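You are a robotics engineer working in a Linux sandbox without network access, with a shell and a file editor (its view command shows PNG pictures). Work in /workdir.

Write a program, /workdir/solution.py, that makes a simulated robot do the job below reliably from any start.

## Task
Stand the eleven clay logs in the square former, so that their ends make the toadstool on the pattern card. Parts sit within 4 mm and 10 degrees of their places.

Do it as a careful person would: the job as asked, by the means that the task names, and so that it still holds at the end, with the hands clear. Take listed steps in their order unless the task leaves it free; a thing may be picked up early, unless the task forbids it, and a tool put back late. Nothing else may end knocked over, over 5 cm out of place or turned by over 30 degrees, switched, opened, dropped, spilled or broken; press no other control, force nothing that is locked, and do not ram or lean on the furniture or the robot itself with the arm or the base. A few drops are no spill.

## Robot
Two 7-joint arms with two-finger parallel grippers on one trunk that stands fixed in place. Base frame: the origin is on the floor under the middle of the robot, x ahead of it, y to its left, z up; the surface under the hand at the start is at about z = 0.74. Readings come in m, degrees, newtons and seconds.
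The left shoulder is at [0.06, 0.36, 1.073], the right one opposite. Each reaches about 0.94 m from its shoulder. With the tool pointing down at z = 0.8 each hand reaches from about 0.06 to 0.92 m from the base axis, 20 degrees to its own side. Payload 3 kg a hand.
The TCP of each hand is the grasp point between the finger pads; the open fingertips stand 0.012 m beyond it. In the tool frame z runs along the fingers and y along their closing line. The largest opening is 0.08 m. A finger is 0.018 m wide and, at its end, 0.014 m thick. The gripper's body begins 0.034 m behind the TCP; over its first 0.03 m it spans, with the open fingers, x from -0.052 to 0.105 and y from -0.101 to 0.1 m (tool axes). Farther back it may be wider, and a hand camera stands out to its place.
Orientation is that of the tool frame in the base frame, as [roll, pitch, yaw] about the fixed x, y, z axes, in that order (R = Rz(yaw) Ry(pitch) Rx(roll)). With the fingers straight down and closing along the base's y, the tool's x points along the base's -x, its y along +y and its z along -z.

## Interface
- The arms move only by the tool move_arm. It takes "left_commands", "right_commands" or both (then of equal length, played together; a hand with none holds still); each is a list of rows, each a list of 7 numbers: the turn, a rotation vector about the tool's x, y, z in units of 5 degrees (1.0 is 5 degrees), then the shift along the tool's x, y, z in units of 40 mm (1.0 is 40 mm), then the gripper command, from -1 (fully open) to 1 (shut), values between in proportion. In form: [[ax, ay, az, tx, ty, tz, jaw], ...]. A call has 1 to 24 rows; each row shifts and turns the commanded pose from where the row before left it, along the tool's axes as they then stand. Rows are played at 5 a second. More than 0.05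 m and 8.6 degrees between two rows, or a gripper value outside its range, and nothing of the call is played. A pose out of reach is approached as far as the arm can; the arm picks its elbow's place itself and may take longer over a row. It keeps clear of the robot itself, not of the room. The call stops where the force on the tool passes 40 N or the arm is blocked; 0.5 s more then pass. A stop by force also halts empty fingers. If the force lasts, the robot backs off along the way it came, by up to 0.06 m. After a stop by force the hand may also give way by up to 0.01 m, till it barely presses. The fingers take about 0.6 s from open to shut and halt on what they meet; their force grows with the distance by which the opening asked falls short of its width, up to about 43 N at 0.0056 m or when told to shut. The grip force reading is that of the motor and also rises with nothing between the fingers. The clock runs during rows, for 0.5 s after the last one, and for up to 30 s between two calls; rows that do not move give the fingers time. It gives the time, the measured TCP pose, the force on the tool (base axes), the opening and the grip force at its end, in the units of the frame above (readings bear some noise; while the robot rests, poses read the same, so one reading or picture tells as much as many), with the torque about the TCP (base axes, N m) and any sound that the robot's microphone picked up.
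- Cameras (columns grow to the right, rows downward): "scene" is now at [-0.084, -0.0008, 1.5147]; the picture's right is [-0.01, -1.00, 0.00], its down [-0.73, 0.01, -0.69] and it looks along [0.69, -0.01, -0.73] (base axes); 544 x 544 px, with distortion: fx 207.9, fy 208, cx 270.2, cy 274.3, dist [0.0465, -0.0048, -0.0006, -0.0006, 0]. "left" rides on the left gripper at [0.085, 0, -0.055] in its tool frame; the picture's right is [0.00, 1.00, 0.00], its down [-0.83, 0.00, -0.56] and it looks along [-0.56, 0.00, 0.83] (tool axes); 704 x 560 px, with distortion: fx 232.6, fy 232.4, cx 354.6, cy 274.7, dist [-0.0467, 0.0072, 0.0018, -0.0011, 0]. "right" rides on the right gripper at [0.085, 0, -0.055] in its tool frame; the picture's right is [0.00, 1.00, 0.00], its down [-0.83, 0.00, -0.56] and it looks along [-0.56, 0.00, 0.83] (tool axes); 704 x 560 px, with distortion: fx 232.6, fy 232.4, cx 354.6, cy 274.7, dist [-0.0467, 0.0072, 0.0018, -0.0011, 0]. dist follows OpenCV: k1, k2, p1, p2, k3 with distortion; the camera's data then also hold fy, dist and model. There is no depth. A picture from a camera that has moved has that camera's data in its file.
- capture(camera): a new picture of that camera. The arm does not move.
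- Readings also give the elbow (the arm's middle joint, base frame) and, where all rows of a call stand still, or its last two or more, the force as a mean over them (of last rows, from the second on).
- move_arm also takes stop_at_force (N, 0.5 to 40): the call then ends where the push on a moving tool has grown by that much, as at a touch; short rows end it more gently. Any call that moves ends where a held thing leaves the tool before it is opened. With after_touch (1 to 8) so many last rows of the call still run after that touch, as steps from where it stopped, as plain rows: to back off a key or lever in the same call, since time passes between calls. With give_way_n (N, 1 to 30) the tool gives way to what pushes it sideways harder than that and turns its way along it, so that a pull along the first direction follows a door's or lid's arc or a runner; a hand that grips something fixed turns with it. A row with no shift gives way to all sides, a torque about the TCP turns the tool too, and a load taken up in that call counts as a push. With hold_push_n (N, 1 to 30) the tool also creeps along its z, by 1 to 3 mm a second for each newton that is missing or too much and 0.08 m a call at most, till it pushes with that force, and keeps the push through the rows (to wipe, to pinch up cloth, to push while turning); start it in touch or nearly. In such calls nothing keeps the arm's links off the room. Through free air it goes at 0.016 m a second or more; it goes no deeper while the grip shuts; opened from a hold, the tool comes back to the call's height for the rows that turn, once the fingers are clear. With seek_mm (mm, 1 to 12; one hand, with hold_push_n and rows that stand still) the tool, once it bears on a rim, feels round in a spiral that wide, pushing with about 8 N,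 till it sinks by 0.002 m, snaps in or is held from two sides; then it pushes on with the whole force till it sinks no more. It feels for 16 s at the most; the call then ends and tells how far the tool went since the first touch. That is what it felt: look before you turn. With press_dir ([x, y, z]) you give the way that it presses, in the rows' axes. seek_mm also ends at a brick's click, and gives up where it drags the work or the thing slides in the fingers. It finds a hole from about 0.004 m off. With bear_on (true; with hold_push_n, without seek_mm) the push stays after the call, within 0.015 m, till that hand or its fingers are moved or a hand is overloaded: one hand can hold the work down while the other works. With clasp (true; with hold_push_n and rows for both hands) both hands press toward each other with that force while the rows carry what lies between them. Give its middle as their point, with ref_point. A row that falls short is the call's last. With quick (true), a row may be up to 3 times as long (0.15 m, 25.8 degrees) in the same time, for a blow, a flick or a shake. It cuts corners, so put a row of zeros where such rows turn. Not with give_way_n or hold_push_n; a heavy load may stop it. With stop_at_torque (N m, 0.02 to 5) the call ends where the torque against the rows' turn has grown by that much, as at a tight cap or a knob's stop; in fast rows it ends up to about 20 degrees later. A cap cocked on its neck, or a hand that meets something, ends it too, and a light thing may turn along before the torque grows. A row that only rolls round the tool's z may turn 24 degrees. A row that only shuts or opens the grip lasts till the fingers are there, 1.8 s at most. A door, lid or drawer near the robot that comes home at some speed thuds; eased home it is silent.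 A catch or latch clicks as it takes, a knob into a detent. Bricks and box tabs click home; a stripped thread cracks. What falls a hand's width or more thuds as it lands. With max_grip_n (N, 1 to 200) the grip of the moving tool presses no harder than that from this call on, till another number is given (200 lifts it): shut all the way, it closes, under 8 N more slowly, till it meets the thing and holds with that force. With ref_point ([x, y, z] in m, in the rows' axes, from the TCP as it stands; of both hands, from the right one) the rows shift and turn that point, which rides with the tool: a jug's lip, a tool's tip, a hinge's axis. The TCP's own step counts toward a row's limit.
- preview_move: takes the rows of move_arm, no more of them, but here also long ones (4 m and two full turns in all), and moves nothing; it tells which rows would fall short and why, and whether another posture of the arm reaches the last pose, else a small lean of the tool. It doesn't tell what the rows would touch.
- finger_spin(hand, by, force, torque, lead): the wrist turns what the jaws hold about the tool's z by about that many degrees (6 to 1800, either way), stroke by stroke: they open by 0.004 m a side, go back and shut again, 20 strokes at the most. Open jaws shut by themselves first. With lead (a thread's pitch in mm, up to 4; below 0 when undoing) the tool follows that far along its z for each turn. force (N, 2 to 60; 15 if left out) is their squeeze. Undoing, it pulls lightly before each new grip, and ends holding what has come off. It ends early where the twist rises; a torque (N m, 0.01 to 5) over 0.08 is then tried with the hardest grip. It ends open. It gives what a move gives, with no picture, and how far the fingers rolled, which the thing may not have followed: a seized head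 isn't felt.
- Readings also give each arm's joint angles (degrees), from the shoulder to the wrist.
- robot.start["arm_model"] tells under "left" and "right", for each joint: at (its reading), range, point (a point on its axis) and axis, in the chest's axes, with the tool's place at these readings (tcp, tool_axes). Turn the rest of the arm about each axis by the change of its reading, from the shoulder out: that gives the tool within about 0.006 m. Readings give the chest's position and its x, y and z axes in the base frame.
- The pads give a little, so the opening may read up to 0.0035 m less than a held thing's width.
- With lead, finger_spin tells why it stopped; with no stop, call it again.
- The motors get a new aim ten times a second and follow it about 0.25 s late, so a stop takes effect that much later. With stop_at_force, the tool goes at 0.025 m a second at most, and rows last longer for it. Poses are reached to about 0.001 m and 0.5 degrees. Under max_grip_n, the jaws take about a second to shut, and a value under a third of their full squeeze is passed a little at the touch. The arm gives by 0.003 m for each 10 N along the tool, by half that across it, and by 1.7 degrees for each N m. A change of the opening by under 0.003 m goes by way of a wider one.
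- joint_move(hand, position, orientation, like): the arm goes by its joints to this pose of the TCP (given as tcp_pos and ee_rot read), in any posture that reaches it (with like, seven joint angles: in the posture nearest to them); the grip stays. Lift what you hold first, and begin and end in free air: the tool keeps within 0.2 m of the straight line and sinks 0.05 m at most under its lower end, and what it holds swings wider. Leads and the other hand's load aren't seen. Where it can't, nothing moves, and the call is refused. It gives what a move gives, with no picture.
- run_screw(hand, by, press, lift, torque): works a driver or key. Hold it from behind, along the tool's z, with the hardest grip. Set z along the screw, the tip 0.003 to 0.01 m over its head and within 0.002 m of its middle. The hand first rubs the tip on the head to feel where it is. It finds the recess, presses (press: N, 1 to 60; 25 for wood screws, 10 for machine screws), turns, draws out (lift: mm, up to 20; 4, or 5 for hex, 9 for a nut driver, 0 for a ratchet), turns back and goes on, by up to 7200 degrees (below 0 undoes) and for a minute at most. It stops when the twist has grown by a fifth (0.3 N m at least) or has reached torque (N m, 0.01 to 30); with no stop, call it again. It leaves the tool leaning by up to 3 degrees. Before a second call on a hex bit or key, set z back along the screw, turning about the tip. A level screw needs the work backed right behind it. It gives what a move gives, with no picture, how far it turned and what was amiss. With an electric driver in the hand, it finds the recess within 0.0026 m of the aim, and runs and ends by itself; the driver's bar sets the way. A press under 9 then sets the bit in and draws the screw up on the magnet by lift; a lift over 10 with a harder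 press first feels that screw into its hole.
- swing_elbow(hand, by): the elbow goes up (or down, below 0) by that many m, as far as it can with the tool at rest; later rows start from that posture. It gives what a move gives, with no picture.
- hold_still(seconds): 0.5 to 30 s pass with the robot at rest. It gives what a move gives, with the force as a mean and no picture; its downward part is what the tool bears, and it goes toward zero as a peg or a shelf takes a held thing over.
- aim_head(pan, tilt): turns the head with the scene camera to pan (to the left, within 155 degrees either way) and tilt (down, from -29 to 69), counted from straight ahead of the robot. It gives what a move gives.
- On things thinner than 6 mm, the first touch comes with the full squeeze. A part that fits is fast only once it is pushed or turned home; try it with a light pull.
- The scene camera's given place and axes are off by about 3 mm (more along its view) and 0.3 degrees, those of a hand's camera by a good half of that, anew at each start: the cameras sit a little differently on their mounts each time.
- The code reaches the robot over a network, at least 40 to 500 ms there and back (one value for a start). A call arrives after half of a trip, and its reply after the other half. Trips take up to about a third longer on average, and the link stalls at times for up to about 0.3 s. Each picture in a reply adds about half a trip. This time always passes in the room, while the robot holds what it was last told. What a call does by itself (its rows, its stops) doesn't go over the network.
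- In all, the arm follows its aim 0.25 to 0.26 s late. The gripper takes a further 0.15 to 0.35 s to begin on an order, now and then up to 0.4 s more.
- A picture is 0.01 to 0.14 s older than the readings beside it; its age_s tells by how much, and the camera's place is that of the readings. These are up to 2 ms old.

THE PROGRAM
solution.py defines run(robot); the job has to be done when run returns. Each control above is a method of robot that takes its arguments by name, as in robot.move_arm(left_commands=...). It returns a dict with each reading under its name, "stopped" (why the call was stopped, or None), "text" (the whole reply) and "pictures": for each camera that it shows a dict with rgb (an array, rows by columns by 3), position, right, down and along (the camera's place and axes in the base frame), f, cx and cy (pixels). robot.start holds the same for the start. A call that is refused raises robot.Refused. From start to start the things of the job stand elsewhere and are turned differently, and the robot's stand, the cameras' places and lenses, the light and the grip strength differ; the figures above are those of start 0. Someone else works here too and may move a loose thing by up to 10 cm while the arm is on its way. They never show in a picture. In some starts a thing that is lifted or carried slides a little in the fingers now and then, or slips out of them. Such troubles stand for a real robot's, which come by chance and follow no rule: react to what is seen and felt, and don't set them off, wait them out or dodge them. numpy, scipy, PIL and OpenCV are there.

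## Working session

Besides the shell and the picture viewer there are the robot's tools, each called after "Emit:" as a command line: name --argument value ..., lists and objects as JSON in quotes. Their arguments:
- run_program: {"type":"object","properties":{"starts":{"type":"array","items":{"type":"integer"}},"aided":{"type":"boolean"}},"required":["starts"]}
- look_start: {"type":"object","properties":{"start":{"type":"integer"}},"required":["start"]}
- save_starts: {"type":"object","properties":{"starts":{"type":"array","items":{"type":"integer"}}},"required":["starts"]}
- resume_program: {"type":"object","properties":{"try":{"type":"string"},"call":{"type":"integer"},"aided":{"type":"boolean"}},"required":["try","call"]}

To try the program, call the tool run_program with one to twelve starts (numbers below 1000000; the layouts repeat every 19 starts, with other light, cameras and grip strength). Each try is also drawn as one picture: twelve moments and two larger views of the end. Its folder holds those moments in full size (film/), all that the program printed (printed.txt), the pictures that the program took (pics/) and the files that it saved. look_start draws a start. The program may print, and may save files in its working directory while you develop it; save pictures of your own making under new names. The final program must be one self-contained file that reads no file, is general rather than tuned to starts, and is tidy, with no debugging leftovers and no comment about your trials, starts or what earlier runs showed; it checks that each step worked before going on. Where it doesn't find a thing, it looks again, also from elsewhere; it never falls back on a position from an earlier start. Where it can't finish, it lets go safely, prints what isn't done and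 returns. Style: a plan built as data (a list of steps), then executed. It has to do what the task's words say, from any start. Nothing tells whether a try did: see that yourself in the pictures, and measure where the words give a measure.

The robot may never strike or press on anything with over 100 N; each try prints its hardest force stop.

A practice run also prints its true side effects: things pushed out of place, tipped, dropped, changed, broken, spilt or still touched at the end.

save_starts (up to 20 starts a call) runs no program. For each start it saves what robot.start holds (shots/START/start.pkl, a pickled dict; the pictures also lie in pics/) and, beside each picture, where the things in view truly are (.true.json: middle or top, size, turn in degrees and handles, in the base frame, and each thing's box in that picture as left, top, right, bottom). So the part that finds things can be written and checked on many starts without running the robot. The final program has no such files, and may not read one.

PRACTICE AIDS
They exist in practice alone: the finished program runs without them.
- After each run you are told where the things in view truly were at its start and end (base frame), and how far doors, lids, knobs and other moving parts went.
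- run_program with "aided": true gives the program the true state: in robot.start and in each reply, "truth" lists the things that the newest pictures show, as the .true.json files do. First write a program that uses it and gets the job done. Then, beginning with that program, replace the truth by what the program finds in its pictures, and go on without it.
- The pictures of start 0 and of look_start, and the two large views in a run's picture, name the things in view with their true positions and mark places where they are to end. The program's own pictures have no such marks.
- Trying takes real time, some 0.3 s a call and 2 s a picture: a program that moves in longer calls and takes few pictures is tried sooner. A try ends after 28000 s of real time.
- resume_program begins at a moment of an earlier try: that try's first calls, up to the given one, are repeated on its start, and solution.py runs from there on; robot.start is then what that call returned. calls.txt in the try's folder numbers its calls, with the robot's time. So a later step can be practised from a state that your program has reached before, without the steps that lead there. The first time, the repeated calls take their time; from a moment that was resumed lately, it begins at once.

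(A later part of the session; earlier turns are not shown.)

```bash
cd /workdir && ls -la . src dev && wc -l src/*.py && cat dev/build.sh && cat src/10_head.py src/20_geom.py
```

```text
.:
total 124
drwxr-xr-x  9 agent agent  4096 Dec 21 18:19 .
drwxr-xr-x 22 root  root   4096 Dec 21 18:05 ..
drwxr-xr-x  3 agent agent  4096 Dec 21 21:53 dev
drwxr-xr-x  2 agent agent  4096 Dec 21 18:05 pics
drwxr-xr-x 56 agent agent  4096 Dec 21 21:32 runs
drwxr-xr-x 21 agent agent  4096 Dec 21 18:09 shots
-rw-r--r--  1 agent agent 89783 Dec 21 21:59 solution.py
drwxr-xr-x  2 agent agent  4096 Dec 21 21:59 src
drwxr-xr-x  3 agent agent  4096 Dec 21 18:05 start0
drwxr-xr-x  2 agent agent  4096 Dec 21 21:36 v

dev:
total 260
drwxr-xr-x 3 agent agent  4096 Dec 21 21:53 .
drwxr-xr-x 9 agent agent  4096 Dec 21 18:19 ..
-rw-r--r-- 1 agent agent  1444 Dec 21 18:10 base.py
-rwxr-xr-x 1 agent agent   140 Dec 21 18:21 build.sh
-rw-r--r-- 1 agent agent  2383 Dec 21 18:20 c2.pkl
-rw-r--r-- 1 agent agent  2383 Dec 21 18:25 c3.pkl
-rw-r--r-- 1 agent agent  3269 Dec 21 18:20 calib2.py
-rw-r--r-- 1 agent agent  2649 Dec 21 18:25 calib3.py
-rw-r--r-- 1 agent agent  1132 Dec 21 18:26 calib4.py
-rw-r--r-- 1 agent agent  1870 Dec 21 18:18 calib_shapes.py
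-rw-r--r-- 1 agent agent  1392 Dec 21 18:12 cam.py
-rw-r--r-- 1 agent agent  1428 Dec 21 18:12 card.py
-rw-r--r-- 1 agent agent  2358 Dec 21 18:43 colours.py
-rw-r--r-- 1 agent agent   846 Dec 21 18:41 data.py
-rw-r--r-- 1 agent agent  1250 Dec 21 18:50 e1.py
-rw-r--r-- 1 agent agent   548 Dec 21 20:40 e10.py
-rw-r--r-- 1 agent agent  1015 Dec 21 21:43 e11.py
-rw-r--r-- 1 agent agent  1115 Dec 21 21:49 e12.py
-rw-r--r-- 1 agent agent  1393 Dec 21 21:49 e13.py
-rw-r--r-- 1 agent agent  1328 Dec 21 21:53 e14.py
-rw-r--r-- 1 agent agent  1090 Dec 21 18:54 e2.py
-rw-r--r-- 1 agent agent   885 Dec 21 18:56 e3.py
-rw-r--r-- 1 agent agent  1154 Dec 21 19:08 e4.py
-rw-r--r-- 1 agent agent   565 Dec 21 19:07 e5.py
-rw-r--r-- 1 agent agent  1490 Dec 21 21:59 e6.py
-rw-r--r-- 1 agent agent   533 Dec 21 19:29 e7.py
-rw-r--r-- 1 agent agent   915 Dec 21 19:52 e8.py
-rw-r--r-- 1 agent agent   917 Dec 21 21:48 e9.py
-rw-r--r-- 1 agent agent  1482 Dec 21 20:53 final.py
-rw-r--r-- 1 agent agent   999 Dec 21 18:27 grips.py
-rw-r--r-- 1 agent agent 84234 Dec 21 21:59 lib.py
-rw-r--r-- 1 agent agent   837 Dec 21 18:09 mont.py
-rw-r--r-- 1 agent agent   670 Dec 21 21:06 moved.py
drwxr-xr-x 3 agent agent  4096 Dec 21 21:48 old
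-rw-r--r-- 1 agent agent   901 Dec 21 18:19 ov.py
-rw-r--r-- 1 agent agent  2095 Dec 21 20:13 replay.py
-rw-r--r-- 1 agent agent   831 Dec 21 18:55 show.py
-rw-r--r-- 1 agent agent  1528 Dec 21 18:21 t_calib.py
-rw-r--r-- 1 agent agent  2967 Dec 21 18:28 t_grip.py
-rw-r--r-- 1 agent agent  5549 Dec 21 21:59 t_log.py
-rw-r--r-- 1 agent agent   966 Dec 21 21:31 t_shape.py
-rw-r--r-- 1 agent agent  1203 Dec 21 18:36 t_survey.py
-rw-r--r-- 1 agent agent  1925 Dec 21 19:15 t_touch.py
-rw-r--r-- 1 agent agent  1481 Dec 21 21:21 t_track.py

src:
total 108
drwxr-xr-x 2 agent agent  4096 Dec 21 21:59 .
drwxr-xr-x 9 agent agent  4096 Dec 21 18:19 ..
-rw-r--r-- 1 agent agent  3182 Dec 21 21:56 10_head.py
-rw-r--r-- 1 agent agent 10640 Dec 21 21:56 20_geom.py
-rw-r--r-- 1 agent agent  8448 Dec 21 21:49 30_view.py
-rw-r--r-- 1 agent agent  4091 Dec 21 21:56 35_fit.py
-rw-r--r-- 1 agent agent 10042 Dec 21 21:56 40_find.py
-rw-r--r-- 1 agent agent  5890 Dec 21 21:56 50_arm.py
-rw-r--r-- 1 agent agent 12162 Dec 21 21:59 60_plan.py
-rw-r--r-- 1 agent agent 13222 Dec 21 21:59 70_job.py
-rw-r--r-- 1 agent agent 16557 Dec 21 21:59 80_work.py
   71 src/10_head.py
  256 src/20_geom.py
  178 src/30_view.py
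   65 src/35_fit.py
  185 src/40_find.py
  109 src/50_arm.py
  233 src/60_plan.py
  258 src/70_job.py
  330 src/80_work.py
 1685 total
#!/bin/bash
cd /workdir; cat src/*.py > dev/lib.py
if [ -n "$1" ]; then cat dev/lib.py $1 > solution.py; else cp dev/lib.py solution.py; fi
"""Stand eleven clay logs in the square former so that their ends show the toadstool.

Lengths are in metres and angles in radians unless a name says otherwise. A pose is a 4 x 4 matrix.
"""
import itertools
import math
from collections import Counter
from dataclasses import dataclass, replace
from functools import cache, cached_property, partial
from typing import Callable

import cv2
import numpy as np
from scipy import ndimage
from scipy.linalg import block_diag
from scipy.spatial import ConvexHull
from scipy.spatial.transform import Rotation

MM = 0.001
DEG = math.pi / 180
HANDS = ("left", "right")
UP = np.array([0.0, 0.0, 1.0])
TABLE = 0.74
MAX_OPENING, FINGERTIP, PAD_END, PAD_HALF = 80 * MM, 12 * MM, 9 * MM, 8.7 * MM

LOG_HEIGHT = 40 * MM
LOG_INSET = 0.5 * MM
LOG_TIP = 0.6 * MM
INNER, OUTER, FLANGE = 36 * MM, 42.2 * MM, 54.7 * MM
LEDGE, FLOOR, RIM, BEVEL = 9 * MM, 10 * MM, 32 * MM, 1.6 * MM
CARD_WIDTH, CARD_LENGTH, CARD_LEAN = 0.42, 0.305, 30 * DEG
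PRINT_SCALE, PRINT_MIDDLE = 3.11, (0.071, 0.134)
BLOCK_HALF, BLOCK_HEIGHT, PIN_HEIGHT = (0.075, 0.03), 0.028, 0.15

# The cells of the card: colour, and corners in mm (anticlockwise, the cap towards +y).
CELLS = {
    "yellow": ("yellow", [(-36, 36), (-36, 7), (-30, 20), (-19, 31), (-7, 36)]),
    "curved blue": ("blue", [(36, 36), (7, 36), (19, 31), (30, 20), (36, 7)]),
    "large red": ("red", [(-15, 7), (6, 7), (19, 31), (7, 36), (-7, 36), (-19, 31)]),
    "small red": ("red", [(-36, 7), (-15, 7), (-19, 31), (-30, 20)]),
    "medium red": ("red", [(6, 7), (36, 7), (30, 20), (19, 31)]),
    "brown": ("brown", [(-36, 7), (-9, -5), (6, -5), (36, 7)]),
    "small blue": ("blue", [(-36, -23), (-15, -23), (-9, -5), (-36, 7)]),
    "cream": ("cream", [(-15, -23), (7, -23), (6, -5), (-9, -5)]),
    "large blue": ("blue", [(7, -23), (36, -23), (36, 7), (6, -5)]),
    "dark green": ("dark green", [(-36, -36), (3, -36), (12, -23), (-36, -23)]),
    "light green": ("light green", [(3, -36), (36, -36), (36, -23), (12, -23)]),
}

# Where the pads sit flat on a log, the best way first: closing direction in degrees, and the point between them in mm.
GRIPS = {
    "yellow": [(135, -30.2, 30.4)],
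    "curved blue": [(45, 30.2, 30.4)],
    "large red": [(0, 0, 28), (90, -1.7, 21.5), (152, -4.3, 23)],
    "small red": [(90, -21.5, 18.7), (155, -22.5, 13.7)],
    "medium red": [(90, 19.1, 18.8), (152, 24.4, 13.7), (45, 16.3, 15.5)],
    "brown": [(90, -1.5, 1)],
    "small blue": [(0, -22.6, -6), (66, -29.8, -10.6)],
    "cream": [(161.6, -2.9, -19.7), (90, -1.8, -14)],
    "large blue": [(0, 21, -10), (112, 30.3, -10.2)],
    "dark green": [(90, -14.7, -29.5)],
    "light green": [(90, 22, -29.5)],
}

# Colours as log(red / green) and log(blue / green), with the white of the palm as zero, and how far they may stray.
TINTS = {
    "yellow": (0.19, -1.06, 0.25), "blue": (-0.35, 0.17, 0.10), "red": (0.90, -0.11, 0.35),
    "brown": (0.32, -0.40, 0.11), "cream": (0.065, -0.185, 0.055), "dark green": (-0.53, -0.50, 0.17),
    "light green": (-0.30, -0.79, 0.18), "wood": (0.26, -0.39, 0.09), "grey": (0.0, -0.01, 0.055),
}
SHEEN = 0.78  # where clay mirrors a lamp, this share of its colour is left


# ---------------------------------------------------------------- geometry

def pose_of(rotation=np.eye(3), position=(0, 0, 0)):
    pose = np.eye(4)
    pose[:3, :3], pose[:3, 3] = rotation, position
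    return pose


def turn(vector):
    return cv2.Rodrigues(np.array(vector, float))[0]


def flat_pose(x, y, z, yaw):
    return pose_of(turn(UP * yaw), (x, y, z))


def shifted(pose, step):
    return pose_of(pose[:3, :3], pose[:3, 3] + step)


def raised(pose, by):
    return shifted(pose, UP * by)


def nudged(pose, step):
    """The pose after a shift and a turn about its own origin, both in the outer axes."""
    return pose_of(turn(step[3:]) @ pose[:3, :3], pose[:3, 3] + step[:3])


def inverse(pose):
    return pose_of(pose[:3, :3].T, -pose[:3, :3].T @ pose[:3, 3])


def apply(pose, points):
    return points @ pose[:3, :3].T + pose[:3, 3]


def yaw_of(pose):
    return math.atan2(pose[1, 0], pose[0, 0])


def lean_of(pose):
    return math.acos(np.clip(pose[2, 2], -1, 1))


def wrap(angle, period=2 * math.pi):
    return (angle + period / 2) % period - period / 2


def unit(vectors):
    return vectors / np.maximum(np.linalg.norm(vectors, axis=-1, keepdims=True), 1e-12)


def difference(a, b):
    """The shift and the rotation vector that take pose a to pose b, in the outer axes."""
    return b[:3, 3] - a[:3, 3], cv2.Rodrigues(b[:3, :3] @ a[:3, :3].T)[0].ravel()


def apart(a, b, shift, rotation):
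    """Whether two poses differ by more than this shift or this turn."""
    return bool((np.linalg.norm(difference(a, b), axis=1) > (shift, rotation)).any())


def angles(stop, step, start=0):
    """A range of angles that is given in degrees."""
    return np.radians(np.arange(start, stop, step))


def level(angle):
    return np.array([math.cos(angle), math.sin(angle), 0.0])


def outward_normals(polygon):
    sides = unit(np.roll(polygon, -1, 0) - polygon)
    return np.c_[sides[:, 1], -sides[:, 0]]


def facings(polygon):
    """The directions in which the longer sides of a polygon's hull face."""
    hull = polygon[ConvexHull(polygon).vertices]
    x, y = outward_normals(hull)[np.linalg.norm(np.roll(hull, -1, 0) - hull, axis=1) > 4 * MM].T
    return np.arctan2(y, x) % (2 * math.pi)


def log_outline(cell):
    """A log is a little smaller than its cell, and its sharpest corners are blunt."""
    after = outward_normals(cell)
    before = np.roll(after, 1, 0)
    corners = cell - LOG_INSET * (after + before) / (1 + (after * before).sum(1))[:, None]
    outline = []
    for i, corner in enumerate(corners):
        back, on = unit(corners[i - 1] - corner), unit(corners[(i + 1) % len(corners)] - corner)
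        gape = np.linalg.norm(back - on)
        outline += [corner + back * LOG_TIP / gape, corner + on * LOG_TIP / gape] if gape < 0.5 else [corner]
    return np.array(outline)


def convex_pieces(polygon):
    if cv2.isContourConvex(np.float32(polygon / MM)):
        return [polygon]
    return [polygon[[0, i, i + 1]] for i in range(1, len(polygon) - 1)]


def band(polygon, nearest, farthest, spacing):
    """Grid points at a distance inside the polygon's edge (below 0: outside it)."""
    low, high = polygon.min(0) + min(nearest, 0), polygon.max(0) - min(nearest, 0)
    grid = itertools.product(*(np.arange(a, b, spacing) for a, b in zip(low, high)))
    contour = np.float32(polygon / MM)
    return np.array([point for point in grid
                     if nearest <= cv2.pointPolygonTest(contour, np.divide(point, MM), True) * MM <= farthest])


def stacked(points, *heights):
    return np.array([(x, y, z) for z in heights for x, y in points])


def prism(polygon, low, high):
    return stacked(polygon, low, high)


def box(xs, ys, zs):
    return np.array(list(itertools.product(xs, ys, zs)), float)


def square(half):
    return half * np.array([(-1, -1), (1, -1), (1, 1), (-1, 1)], float)


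class Solid:
    """Convex pieces, with points along the edges that a camera can make out."""

    def __init__(self, pieces, edges=(), spacing=1.2 * MM, crease_weight=0.2, bright_above=math.inf):
        self.pieces, self.crease_weight = pieces, crease_weight
        self.corners = np.vstack(pieces)
        self.middle = (self.corners.min(0) + self.corners.max(0)) / 2
        self.radius = np.linalg.norm(self.corners - self.middle, axis=1).max()
        self.planes = [np.unique(ConvexHull(piece).equations.round(7), axis=0) for piece in pieces]
        rows = [np.r_[a + (b - a) * share, unit(b - a), one, other]
                for a, b, one, other in edges
                for count in [int(np.linalg.norm(b - a) / spacing)]
                for share in (np.arange(1, count) / max(count, 1))]
        rows = np.array(rows).reshape(-1, 12)
        self.points, self.tangents, self.face, self.other_face = (rows[:, i:i + 3] for i in (0, 3, 6, 9))
        self.skin = self.points[::2]
        self.bright = self.points[:, 2] > bright_above

    def gaps(self, pose, points):
        """About how far each point lies outside this solid."""
        points = apply(inverse(pose), points)
        return np.min([(points @ planes[:, :3].T + planes[:, 3]).max(1) for planes in self.planes], axis=0)

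    def hides(self, pose, eye, points, margin):
        """Which of the points lie behind this solid, grown by the margin, as seen from the eye."""
        back = inverse(pose)
        eye, points = apply(back, eye), apply(back, points)
        hidden = np.zeros(len(points), bool)
        for planes in self.planes:
            start = planes[:, :3] @ eye + planes[:, 3] - margin
            rate = (points - eye) @ planes[:, :3].T
            share = -start / np.where(np.abs(rate) < 1e-12, 1e-12, rate)
            enters = np.where(rate <= -1e-12, share, 0).max(1)
            hidden |= enters < np.where(rate > -1e-12, share, 1).min(1).clip(max=1)
        return hidden


def ring_edges(polygon, z, cap, sides=None):
    normals = np.c_[outward_normals(polygon), np.zeros(len(polygon))] if sides is None else sides
    ring = prism(polygon, z, z)[:len(polygon)]
    return [(ring[i], ring[(i + 1) % len(ring)], cap, normals[i]) for i in range(len(ring))]


def prism_edges(polygon, low, high):
    normals = np.c_[outward_normals(polygon), np.zeros(len(polygon))]
    upright = [(np.r_[corner, low], np.r_[corner, high], normals[i - 1], normals[i]) for i, corner in enumerate(polygon)]
    return ring_edges(polygon, high, UP) + ring_edges(polygon, low, -UP) + upright


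class LogShape(Solid):
    """A log's frame has the axes of the card, and its origin at the centre of the foot."""

    def __init__(self, name):
        self.name, self.colour = name, CELLS[name][0]
        outline = log_outline(np.array(CELLS[name][1]) * MM)
        moments = cv2.moments(np.float32(outline / MM))
        self.home = np.array([moments["m10"], moments["m01"]]) / moments["m00"] * MM
        self.outline = outline - self.home
        self.core = stacked(band(self.outline, 1.2 * MM, 4 * MM, 3 * MM), 4 * MM, 20 * MM, 36 * MM)
        super().__init__([prism(piece, 0, LOG_HEIGHT) for piece in convex_pieces(self.outline)],
                         prism_edges(self.outline, 0, LOG_HEIGHT))
        self.skin = np.vstack([self.skin, stacked(band(self.outline, 2 * MM, 1, 6 * MM), 0, LOG_HEIGHT)])

    def set_down(self, rotation):
        """The pose in which the log, so turned, touches the floor with its middle over the origin."""
        x, y, _ = rotation @ UP * LOG_HEIGHT / 2
        return pose_of(rotation, (-x, -y, -(self.corners @ rotation[2]).min()))

    @cached_property
    def rests(self):
        """Ways to put the log down, upright first: each as its pose, the one it comes to rest in, and how far it falls."""
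        rolls = np.unique(np.r_[angles(360, 6), facings(self.outline)].round(4))
        poses = [self.set_down(turn((0, math.pi / 2, 0)) @ turn(-UP * roll)) for roll in rolls]
        heights = np.array([pose[2, 3] for pose in poses])
        lower = np.arange(len(rolls)) + np.argmin([np.roll(heights, by) for by in (1, 0, -1)], axis=0) - 1
        ends = np.arange(len(rolls))
        for _ in rolls:
            ends = lower[ends] % len(rolls)
        return ([(np.eye(4), 0, 0.0), (self.set_down(turn((math.pi, 0, 0))), 1, 0.0)]
                + list(zip(poses, ends + 2, heights - heights[ends])))


def former_shape():
    """The former's frame has its origin under its middle."""
    wall = box((-OUTER, OUTER), (INNER, OUTER), (LEDGE, RIM - BEVEL))
    wall = np.vstack([wall, box((-OUTER, OUTER), (INNER + BEVEL, OUTER), (RIM,))])
    walls = [wall @ turn(UP * k * math.pi / 2).T for k in range(4)]
    inward = -np.c_[outward_normals(square(1)), np.zeros(4)]
    edges = (prism_edges(square(FLANGE), 0, LEDGE)[:8] + ring_edges(square(OUTER), RIM, UP)
             + prism_edges(square(OUTER), LEDGE, RIM)[8:] + ring_edges(square(INNER + BEVEL), RIM, UP, inward))
    return Solid(walls + [prism(square(FLANGE), 0, LEDGE)], edges, 2 * MM, 1.0, RIM - 0.1 * MM)


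def on_card(across, up):
    """Points on the card's face. The card's frame is at the middle of its foot, with x pointing away behind it."""
    return np.stack([up * math.sin(CARD_LEAN), across, up * math.cos(CARD_LEAN)], -1)


def on_print(points):
    return on_card(PRINT_MIDDLE[0] - PRINT_SCALE * points[:, 0], PRINT_MIDDLE[1] + PRINT_SCALE * points[:, 1])


def card_shape():
    face = on_card(np.array([-1, 1, 1, -1]) * CARD_WIDTH / 2, np.array([0, 0, 1, 1]) * CARD_LENGTH)
    front = turn((0, CARD_LEAN, 0)) @ (-1, 0, 0)
    rings = [face] + [on_print(np.array(corners) * MM) for _, corners in CELLS.values()]
    edges = [(a, b, front, front) for ring in rings for a, b in zip(ring, np.roll(ring, -1, 0))]
    return Solid([np.vstack([face, face - front * 3 * MM])], edges, 8 * MM, 1.0)


def hand_shape(opening):
    """The fingers and the palm in the tool frame, as far as the hand's own camera sees them."""
    pieces = [box((-30 * MM, 24 * MM), (-150 * MM, 150 * MM), (-90 * MM, -34 * MM))]
    for side in (-1, 1):
        def across(*offsets):
            return [side * (opening / 2 + offset * MM) for offset in offsets]
        pieces.append(box((-8.7 * MM, 8.7 * MM), across(0, 14), (-6 * MM, 11.5 * MM)))
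        pieces.append(np.vstack([box((-9 * MM, 9 * MM), across(9, 16), (-4 * MM,)),
                                 box((-11 * MM, 11 * MM), across(15, 30), (-24 * MM, -34 * MM))]))
    return Solid(pieces)


SHAPES = {name: LogShape(name) for name in CELLS}
FORMER, CARD = former_shape(), card_shape()
BLOCK = Solid([prism(square(1) * BLOCK_HALF, 0, BLOCK_HEIGHT)],
              prism_edges(square(1) * BLOCK_HALF, 0, BLOCK_HEIGHT), 4 * MM)
```

```bash
cd /workdir && cat src/50_arm.py src/60_plan.py
```

```text
# ---------------------------------------------------------------- the arms

WRIST_BACK, WRIST_ASIDE, WRIST_RADIUS, FOREARM_KINK = 0.207, 0.088, 0.065, 12 * DEG


def tool_pose(position, heading=0.0, pitch=0.0):
    """Fingers down. At heading 0 the camera is on the robot's side and looks ahead; pitch swings the fingers ahead."""
    return pose_of(turn(UP * heading) @ np.diag([-1.0, 1.0, -1.0]) @ turn((0, -pitch, 0)), position)


class Arm:
    def __init__(self, robot, hand):
        self.robot, self.hand, self.side = robot, hand, 1 if hand == "left" else -1
        model = robot.start["arm_model"][hand]
        self.shoulder, elbow, wrist = np.array(model["point"])[[0, 3, 4]] + robot.start["chest position"]
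        self.upper, self.fore = np.linalg.norm(elbow - self.shoulder), np.linalg.norm(wrist - elbow)
        self.bend_range, self.roll_range = np.radians(model["range"][5:])
        self.read(robot.start)
        self.aim, self.asked_opening = self.pose, MAX_OPENING
        self.mount = Mount(inverse(self.pose) @ camera_pose(robot.start["pictures"][hand]))

    def read(self, reply):
        def value(name):
            return reply[f"{self.hand}_{name}"]
        self.pose = pose_of(Rotation.from_euler("xyz", value("ee_rot"), degrees=True).as_matrix(), value("tcp_pos"))
        self.opening, self.stopped = value("grip_width"), reply["stopped"]

    def wrist(self, pose):
        """Where the wrist's joint is when the tool has this pose."""
        towards = (self.shoulder - pose[:3, 3]) @ pose[:3, :3] * (1, 1, 0)
        return apply(pose, unit(towards) * WRIST_ASIDE - UP * WRIST_BACK)

    def strain(self, pose):
        """How awkward the pose is for this arm: 0 if easy, infinite if out of reach."""
        x, y, z = (pose[:3, 3] - self.shoulder) @ pose[:3, :3] - (0, 0, WRIST_BACK)
        aside = math.hypot(x, y) - WRIST_ASIDE
        span, longest = math.hypot(aside, z), self.upper + self.fore
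        roll = abs(wrap(-self.side * math.atan2(y, -x) - self.roll_range.mean())) - np.ptp(self.roll_range) / 2
        across = -self.side * pose[1, 3]
        if not 0.25 < span < longest - 5 * MM or roll > 8 * DEG or across > 0.25:
            return math.inf
        fold = math.acos((self.fore ** 2 + span ** 2 - self.upper ** 2) / (2 * self.fore * span))
        if math.atan2(aside, z) - fold - FOREARM_KINK < self.bend_range[0] + 6 * DEG:
            return math.inf
        return max(span - longest + 0.035, 0) / 0.015 + max(roll + 20 * DEG, 0) / (12 * DEG) + max(across, 0) / 0.15

    def heading(self, pose):
        """The hand's heading, counted so that turning from one to another never passes the wrist's stop."""
        x, y, _ = pose[:3, 3] - WRIST_BACK * pose[:3, 2] - self.shoulder
        middle = math.atan2(y, x) + self.side * self.roll_range.mean()
        return middle + wrap(math.atan2(-pose[0, 1], pose[1, 1]) - middle)

    def course(self, start, poses, step, sweep=8 * DEG):
        """Poses one row apart, along straight lines from the start through the given ones."""
        course = [start]
        for end in poses:
            start = course[-1]
            swing = self.heading(end) - self.heading(start)
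            swing = wrap(swing) if abs(wrap(swing)) < 15 * DEG else swing
            shift, tip = difference(start, pose_of(turn(-UP * swing) @ end[:3, :3], end[:3, 3]))
            count = math.ceil(max(np.linalg.norm(shift) / step, (abs(swing) + np.linalg.norm(tip)) / sweep) - 1e-6)
            course += [pose_of(turn(UP * swing * share) @ turn(tip * share) @ start[:3, :3], start[:3, 3] + shift * share)
                       for share in np.arange(1, count + 1) / max(count, 1)]
        return course

    def rows(self, course):
        jaw = np.clip(1 - 2 * self.asked_opening / MAX_OPENING, -1, 1)
        steps = (difference(np.eye(4), inverse(a) @ b) for a, b in zip(course, course[1:]))
        return [[float(value) for value in (*(rotation / (5 * DEG)), *(shift / (40 * MM)), jaw)] for shift, rotation in steps]

    def play(self, course, **options):
        rows = self.rows(course)
        for first in range(0, len(rows), 24):
            self.read(self.robot.move_arm(**{f"{self.hand}_commands": rows[first:first + 24]}, **options))
            if self.stopped:
                break

    def can_follow(self, poses):
        rows = self.rows(self.course(self.aim, poses, math.inf, 50 * DEG))[:24]
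        try:
            return "fall short" not in self.robot.preview_move(**{f"{self.hand}_commands": rows})["text"]
        except self.robot.Refused:
            return True

    def move(self, *poses, step=40 * MM, rest=1, **options):
        """Go through the poses, then rest for so many rows. Tells whether the last pose was reached."""
        goal = poses[-1]
        self.play(self.course(self.aim, poses, step) + [goal] * rest, **options)
        if not self.stopped and apart(self.pose, goal, 6 * MM, 3 * DEG):
            self.play([goal] * 6)
        reached = not self.stopped and not apart(self.pose, goal, 6 * MM, 3 * DEG)
        # A part of what is left over is the joints' lag, which the next move takes up; the rest is drift.
        drift = 1 if not reached else 0.5 if "stop_at_force" in options else 0.25
        self.aim = nudged(goal, drift * np.concatenate(difference(goal, self.pose)))
        return reached

    def settle(self, pose, within, **options):
        """Take up the little by which the joints fall short of the pose."""
        return all(self.move(pose, **options) for _ in range(2) if apart(self.pose, pose, within, 0.8 * DEG))

    def set_opening(self, opening, **options):
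        self.asked_opening = min(opening, MAX_OPENING)
        self.play([self.aim] * 2, **options)

    def look(self):
        picture = self.robot.capture(camera=self.hand)["pictures"][self.hand]
        return View(picture, self.pose, self.mount, self.opening)


# ---------------------------------------------------------------- choosing grips and ways

GRIP_DEPTH = 7 * MM
LOG_TOPS = FLOOR + LOG_HEIGHT
CARRY = TABLE + LOG_TOPS + LOG_HEIGHT + FINGERTIP + 6 * MM
PITCHES = np.radians([0, -7, 7, -14, 14, -22, 22, -30, 30, -38])
RELAY_COST = 9


def hand_boxes(opening):
    """The hand as boxes in the tool frame: their middles and their half sizes."""
    half = opening / MM / 2
    fingers = np.array([[(-9, half, -4), (9, half + 15, 12)], [(-10, half + 3, -14), (10, half + 23, -4)],
                        [(-11, half + 6, -34), (11, half + 31, -14)]])
    body = [[(-35, -102, -110), (35, 102, -34)], [(-53, -30, -110), (60, 30, -34)], [(60, -30, -110), (100, 30, -52)],
            [(60, -30, -110), (107, 30, -60)], [(-70, -70, -300), (70, 70, -110)]]
    boxes = np.concatenate([fingers, fingers * (1, -1, 1), body]) * MM
    return boxes.mean(1), np.ptp(boxes, axis=1) / 2


def hand_depth(downs, opening):
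    """How far the hand reaches beyond its grasp point in each of these directions of the tool frame."""
    middles, halves = hand_boxes(opening)
    return (downs @ middles.T + np.abs(downs) @ halves.T).max(-1)


def furniture(card, block):
    """Points on the tall things: the card with its stand, the pin block with its pins, and the card behind that."""
    across, up = np.meshgrid(np.linspace(-0.5, 0.5, 36) * CARD_WIDTH, np.linspace(0, CARD_LENGTH, 26))
    face = on_card(across.ravel(), up.ravel())
    sides = face[np.abs(face[:, 1]) > CARD_WIDTH / 2 - 1 * MM]
    stand = np.vstack([face] + [sides + (back, 0, 0) for back in np.arange(0.015, 0.19, 0.015)])
    clouds = [apply(card.pose, stand)]
    if block:
        pins = stacked(band(square(1) * (0.056, 0.008), -1 * MM, 1, 8 * MM), *np.linspace(0, PIN_HEIGHT, 11))
        aside = np.sign(block.pose[1, 3] - card.pose[1, 3]) * (CARD_WIDTH / 2 - 0.07)
        clouds += [apply(block.pose, np.vstack([BLOCK.skin, pins])), face + (card.pose[0, 3], block.pose[1, 3] + aside, TABLE)]
    return np.vstack(clouds)


class Room:
    """What a hand has to keep clear of, as points, each with a berth of its own."""

    def __init__(self, fixed, things):
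        self.points = np.vstack([fixed] + [apply(thing.pose, thing.shape.skin) for thing in things])
        self.berths = np.where(np.arange(len(self.points)) < len(fixed), 5 * MM, 0)

    def clearance(self, arm, pose, opening):
        middles, halves = hand_boxes(opening)
        points = apply(inverse(pose), self.points)
        near = (np.abs(points[:, :2]) < 0.125).all(1) & (points[:, 2] < 0.03)
        gaps = (np.abs(points[near, None] - middles) - halves).max(2).min(1) - self.berths[near]
        wrist = arm.wrist(pose)
        at_wrist = min(np.linalg.norm(self.points - wrist, axis=1).min(), wrist[2] - TABLE) - WRIST_RADIUS
        return min(gaps.min(initial=1), at_wrist, pose[2, 3] - hand_depth(-pose[2, :3], opening) - TABLE + 3 * MM)


@dataclass(eq=False)
class Hold:
    """A way for an arm to hold a log: the tool's pose in the log's frame, and the width between the pads."""
    tool: np.ndarray
    width: float
    cost: float
    firm: bool = False
    arm: Arm = None


@dataclass(eq=False)
class Shift:
    """A move on the table: the hold, the way the log is put down, the way it comes to rest, and the holds for then."""
    hold: Hold
    put: np.ndarray
    rest: np.ndarray
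    then: list


def for_arms(holds, arms):
    return [replace(hold, arm=arm) for hold in holds for arm in arms]


def pinch(outline, angle, low, high):
    """What pads that close along this angle take of an outline, between two distances to the left of its origin.

    Gives the middle along the closing line, the width, and the angle of friction that the grip needs.
    """
    ring = np.linspace(outline, np.roll(outline, -1, 0), 150).reshape(-1, 2)
    along, left = (ring @ turn(UP * angle)[:2, :2]).T
    inside, wider = (np.abs(left - (low + high) / 2) < (high - low) / 2 + extra for extra in (0, 1.5 * MM))
    if not inside.any():
        return 0.0, 0.0, math.inf
    ends = np.array([along[inside].min(), along[inside].max()])
    slope = np.abs(ends - (along[wider].min(), along[wider].max())).max() / (1.5 * MM)
    one, other = (left[inside & (np.abs(along - end) < 0.15 * MM)] for end in ends)
    return ends.mean(), np.ptp(ends), math.atan(slope) + math.atan2(np.abs(one[:, None] - other).min(), np.ptp(ends))


def upright_holds(shape):
    """Holds from above on a standing log: the flat grips, and less sure ones that only friction keeps."""
    def at(angle, left):
        return pinch(shape.outline, angle, left - PAD_HALF, left + PAD_HALF)

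    grips = [(angle * DEG, (np.array(point) * MM - shape.home) @ level((angle + 90) * DEG)[:2], rank * 1.5, True)
             for rank, (angle, *point) in enumerate(GRIPS[shape.name])]
    for angle in angles(180, 12):
        cost, left = min((at(angle, left)[2] / (5 * DEG) + abs(left) / (6 * MM), left) for left in np.arange(-15, 16, 3) * MM)
        grips += [(angle, left, 4 + cost, False)] * (cost < 4.5)
    holds = []
    for angle, left, cost, firm in grips:
        middle, width, _ = at(angle, left)
        tip = turn(UP * angle) @ (middle, left, LOG_HEIGHT - GRIP_DEPTH)
        for heading, pitch in itertools.product((angle - 90 * DEG, angle + 90 * DEG), PITCHES):
            holds.append(Hold(tool_pose(tip, heading, pitch) @ pose_of(position=-UP * FINGERTIP), width,
                              cost + abs(pitch) / (8 * DEG), firm))
    return holds


def both_ways(pad, closing, fingers, width, cost):
    """The two holds that have the middle of their pads here, with the camera on either side."""
    return [Hold(pose_of(np.c_[np.cross(axis, fingers), axis, fingers], pad - fingers * (FINGERTIP - PAD_END)), width, cost)
            for axis in (closing, -closing)]


def holds_across(shape):
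    """Holds from the side, near an end of the log and with the hand leaning towards that end."""
    holds = []
    for angle in np.r_[angles(360, 15), facings(shape.outline) + math.pi / 2]:
        closing, inward = level(angle), level(angle + math.pi / 2)
        depths = shape.outline @ inward[:2]
        for depth in np.arange(depths.max() - 2 * MM, depths.min() + 6 * MM, -2.5 * MM):
            middle, width, friction = pinch(shape.outline, angle, depth - 23 * MM, depth - 3 * MM)
            for lean, end in itertools.product(np.radians([0, 16, 32, 38, 45, 52, 58]), (1, -1)) if friction < 28 * DEG else ():
                pad = (closing * middle + inward * (depth - PAD_END * (math.cos(lean) + math.sin(lean)))
                       + UP * (LOG_HEIGHT / 2 + end * (LOG_HEIGHT / 2 - GRIP_DEPTH)))
                holds += both_ways(pad, closing, inward * math.cos(lean) - UP * end * math.sin(lean), width,
                                   (friction / (8 * DEG)) ** 2 + (depths.max() - depth) / (8 * MM))
    return holds


def holds_by_ends(shape):
    holds, face = [], band(shape.outline, 0.5 * MM, 1, 1.5 * MM)
    for angle, back, left in itertools.product(angles(360, 10), np.array([0, 3, 6, 9, 12]) * MM, np.array([-6, 0, 6]) * MM):
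        covered = (np.abs(face @ turn(UP * angle)[:2, :2] - (-back, left)) < PAD_HALF).all(1).sum()
        if covered > 12:
            holds += both_ways(turn(UP * angle) @ (-back, left, LOG_HEIGHT / 2), UP, level(angle), LOG_HEIGHT, 40 / covered)
    return holds


class Turning:
    """How to stand up a log that has fallen over, by putting it down turned and taking it anew."""

    def __init__(self, shape, arms):
        self.shape, self.arms, self.holds = shape, arms, holds_across(shape) + holds_by_ends(shape)
        poses, ends, falls = map(np.array, zip(*shape.rests))
        self.efforts = self.effort(poses)
        to_go = np.where(np.arange(len(poses)) == 0, 0, math.inf)
        for _ in range(5):
            ahead = self.efforts + falls / (4 * MM) + np.max([np.roll(to_go[ends], by) for by in (-1, 0, 1)], axis=0)
            ahead[:, 0] = self.efforts[:, 0]
            self.best_put, self.onward = ahead.argmin(1), ahead.min(1) + [hold.cost for hold in self.holds]
            to_go[1:] = RELAY_COST + (self.efforts[:, 1:] + self.onward[:, None]).min(0)

    def effort(self, poses):
        """For each hold and each pose of the log over a floor at height 0: how hard it is to have the hand there."""
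        rows = []
        for hold in self.holds:
            tools = poses[:, 2] @ hold.tool
            clear = tools[:, 3] - hand_depth(-tools[:, :3], hold.width + 14 * MM) > 1.5 * MM
            lean = np.arccos(-tools[:, 2].clip(-1, 1))
            rows.append(np.where(clear & (lean < 62 * DEG), 2 * (lean / (45 * DEG)) ** 2 + 8 * np.abs(tools[:, 1]), math.inf))
        return np.array(rows)

    def shifts(self, pose):
        """The moves that can be made with the log at this pose, each with its cost up to the standing log."""
        costs, followers = self.effort(raised(pose, -TABLE)[None])[:, 0] + self.onward, cache(self.followers)
        for index in np.flatnonzero(costs < math.inf):
            put, end, _ = self.shape.rests[self.best_put[index]]
            for hold in for_arms([self.holds[index]], self.arms):
                yield costs[index], Shift(hold, put, self.shape.rests[end][0], followers(end))

    def followers(self, rest):
        best = np.argsort(self.efforts[:, rest] + self.onward)[:4] if rest else []
        return for_arms([self.holds[index] for index in best], self.arms)


def cost_at(hold, log_pose, room):
    """What it costs to use the hold on a log at this pose, and the opening that the fingers have room for there."""
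    tool = log_pose @ hold.tool
    strain = max(hold.arm.strain(raised(tool, by)) for by in (0, 70 * MM))
    if strain < math.inf:
        for cost, gap, margin in ((0, 7 * MM, 4 * MM), (0.7, 4 * MM, 2.5 * MM), (2.5, 2.5 * MM, 1.2 * MM)):
            opening = min(hold.width + 2 * gap, MAX_OPENING)
            if room.clearance(hold.arm, tool, opening) > margin:
                return strain + cost, opening
    return math.inf, 0.0


def cheapest(options, extra=lambda option: 0, limit=math.inf):
    """Of (cost, option) pairs the cheapest under the limit, with an extra cost that is only reckoned where it matters."""
    best = (math.inf, None)
    for cost, option in sorted(options, key=lambda pair: pair[0]):
        if cost >= min(best[0], limit):
            break
        best = min(best, (cost + extra(option), option), key=lambda pair: pair[0])
    return best


def free_way(arm, start, goal, room):
    """Poses that lead to the goal: up, across and down, by a detour towards the robot where that is needed."""
    def over(pose, height, pull):
        inward = unit(np.array([0.4, 0.12 * arm.side, pose[2, 3]]) - pose[:3, 3])
        return shifted(raised(pose, max(height - pose[2, 3], 0)), inward * pull)

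    def risk(way):
        return sum((arm.strain(pose) == math.inf) + 100 * max(3 * MM - room.clearance(arm, pose, arm.asked_opening), 0) / MM
                   for pose in arm.course(way[0], way[1:-1], 25 * MM)[1:-1])

    detours = ((CARRY, 0), (CARRY, 0.04), (CARRY, 0.09), (CARRY + 0.04, 0.09), (CARRY + 0.09, 0.16))
    return cheapest(((0.1 * rank, [over(start, CARRY, 0), over(start, *detour), over(goal, *detour), over(goal, CARRY, 0), goal])
                     for rank, detour in enumerate(detours)), risk)[1]


def viewpoints(arm, point, room):
    """Up to four poses from which the hand's camera sees the point closely: a steep one, and others from well apart."""
    sight = apply(arm.mount.pose, UP * 0.16)
    poses = [tool_pose(point, heading, pitch) @ pose_of(position=-sight)
             for pitch in np.radians([-30, -15, 0]) for heading in angles(360, 20)]
    poses = [pose for pose in poses if arm.strain(pose) < 1.5 and room.clearance(arm, pose, MAX_OPENING) > 10 * MM]
    eyes, chosen = np.array([apply(pose, arm.mount.pose[:3, 3]) for pose in poses]), [0][:len(poses)]
    while len(chosen) < min(len(poses), 4):
        chosen.append(np.linalg.norm(eyes[:, None] - eyes[chosen], axis=2).min(1).argmax())
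    return sorted((poses[index] for index in chosen), key=arm.heading)
```

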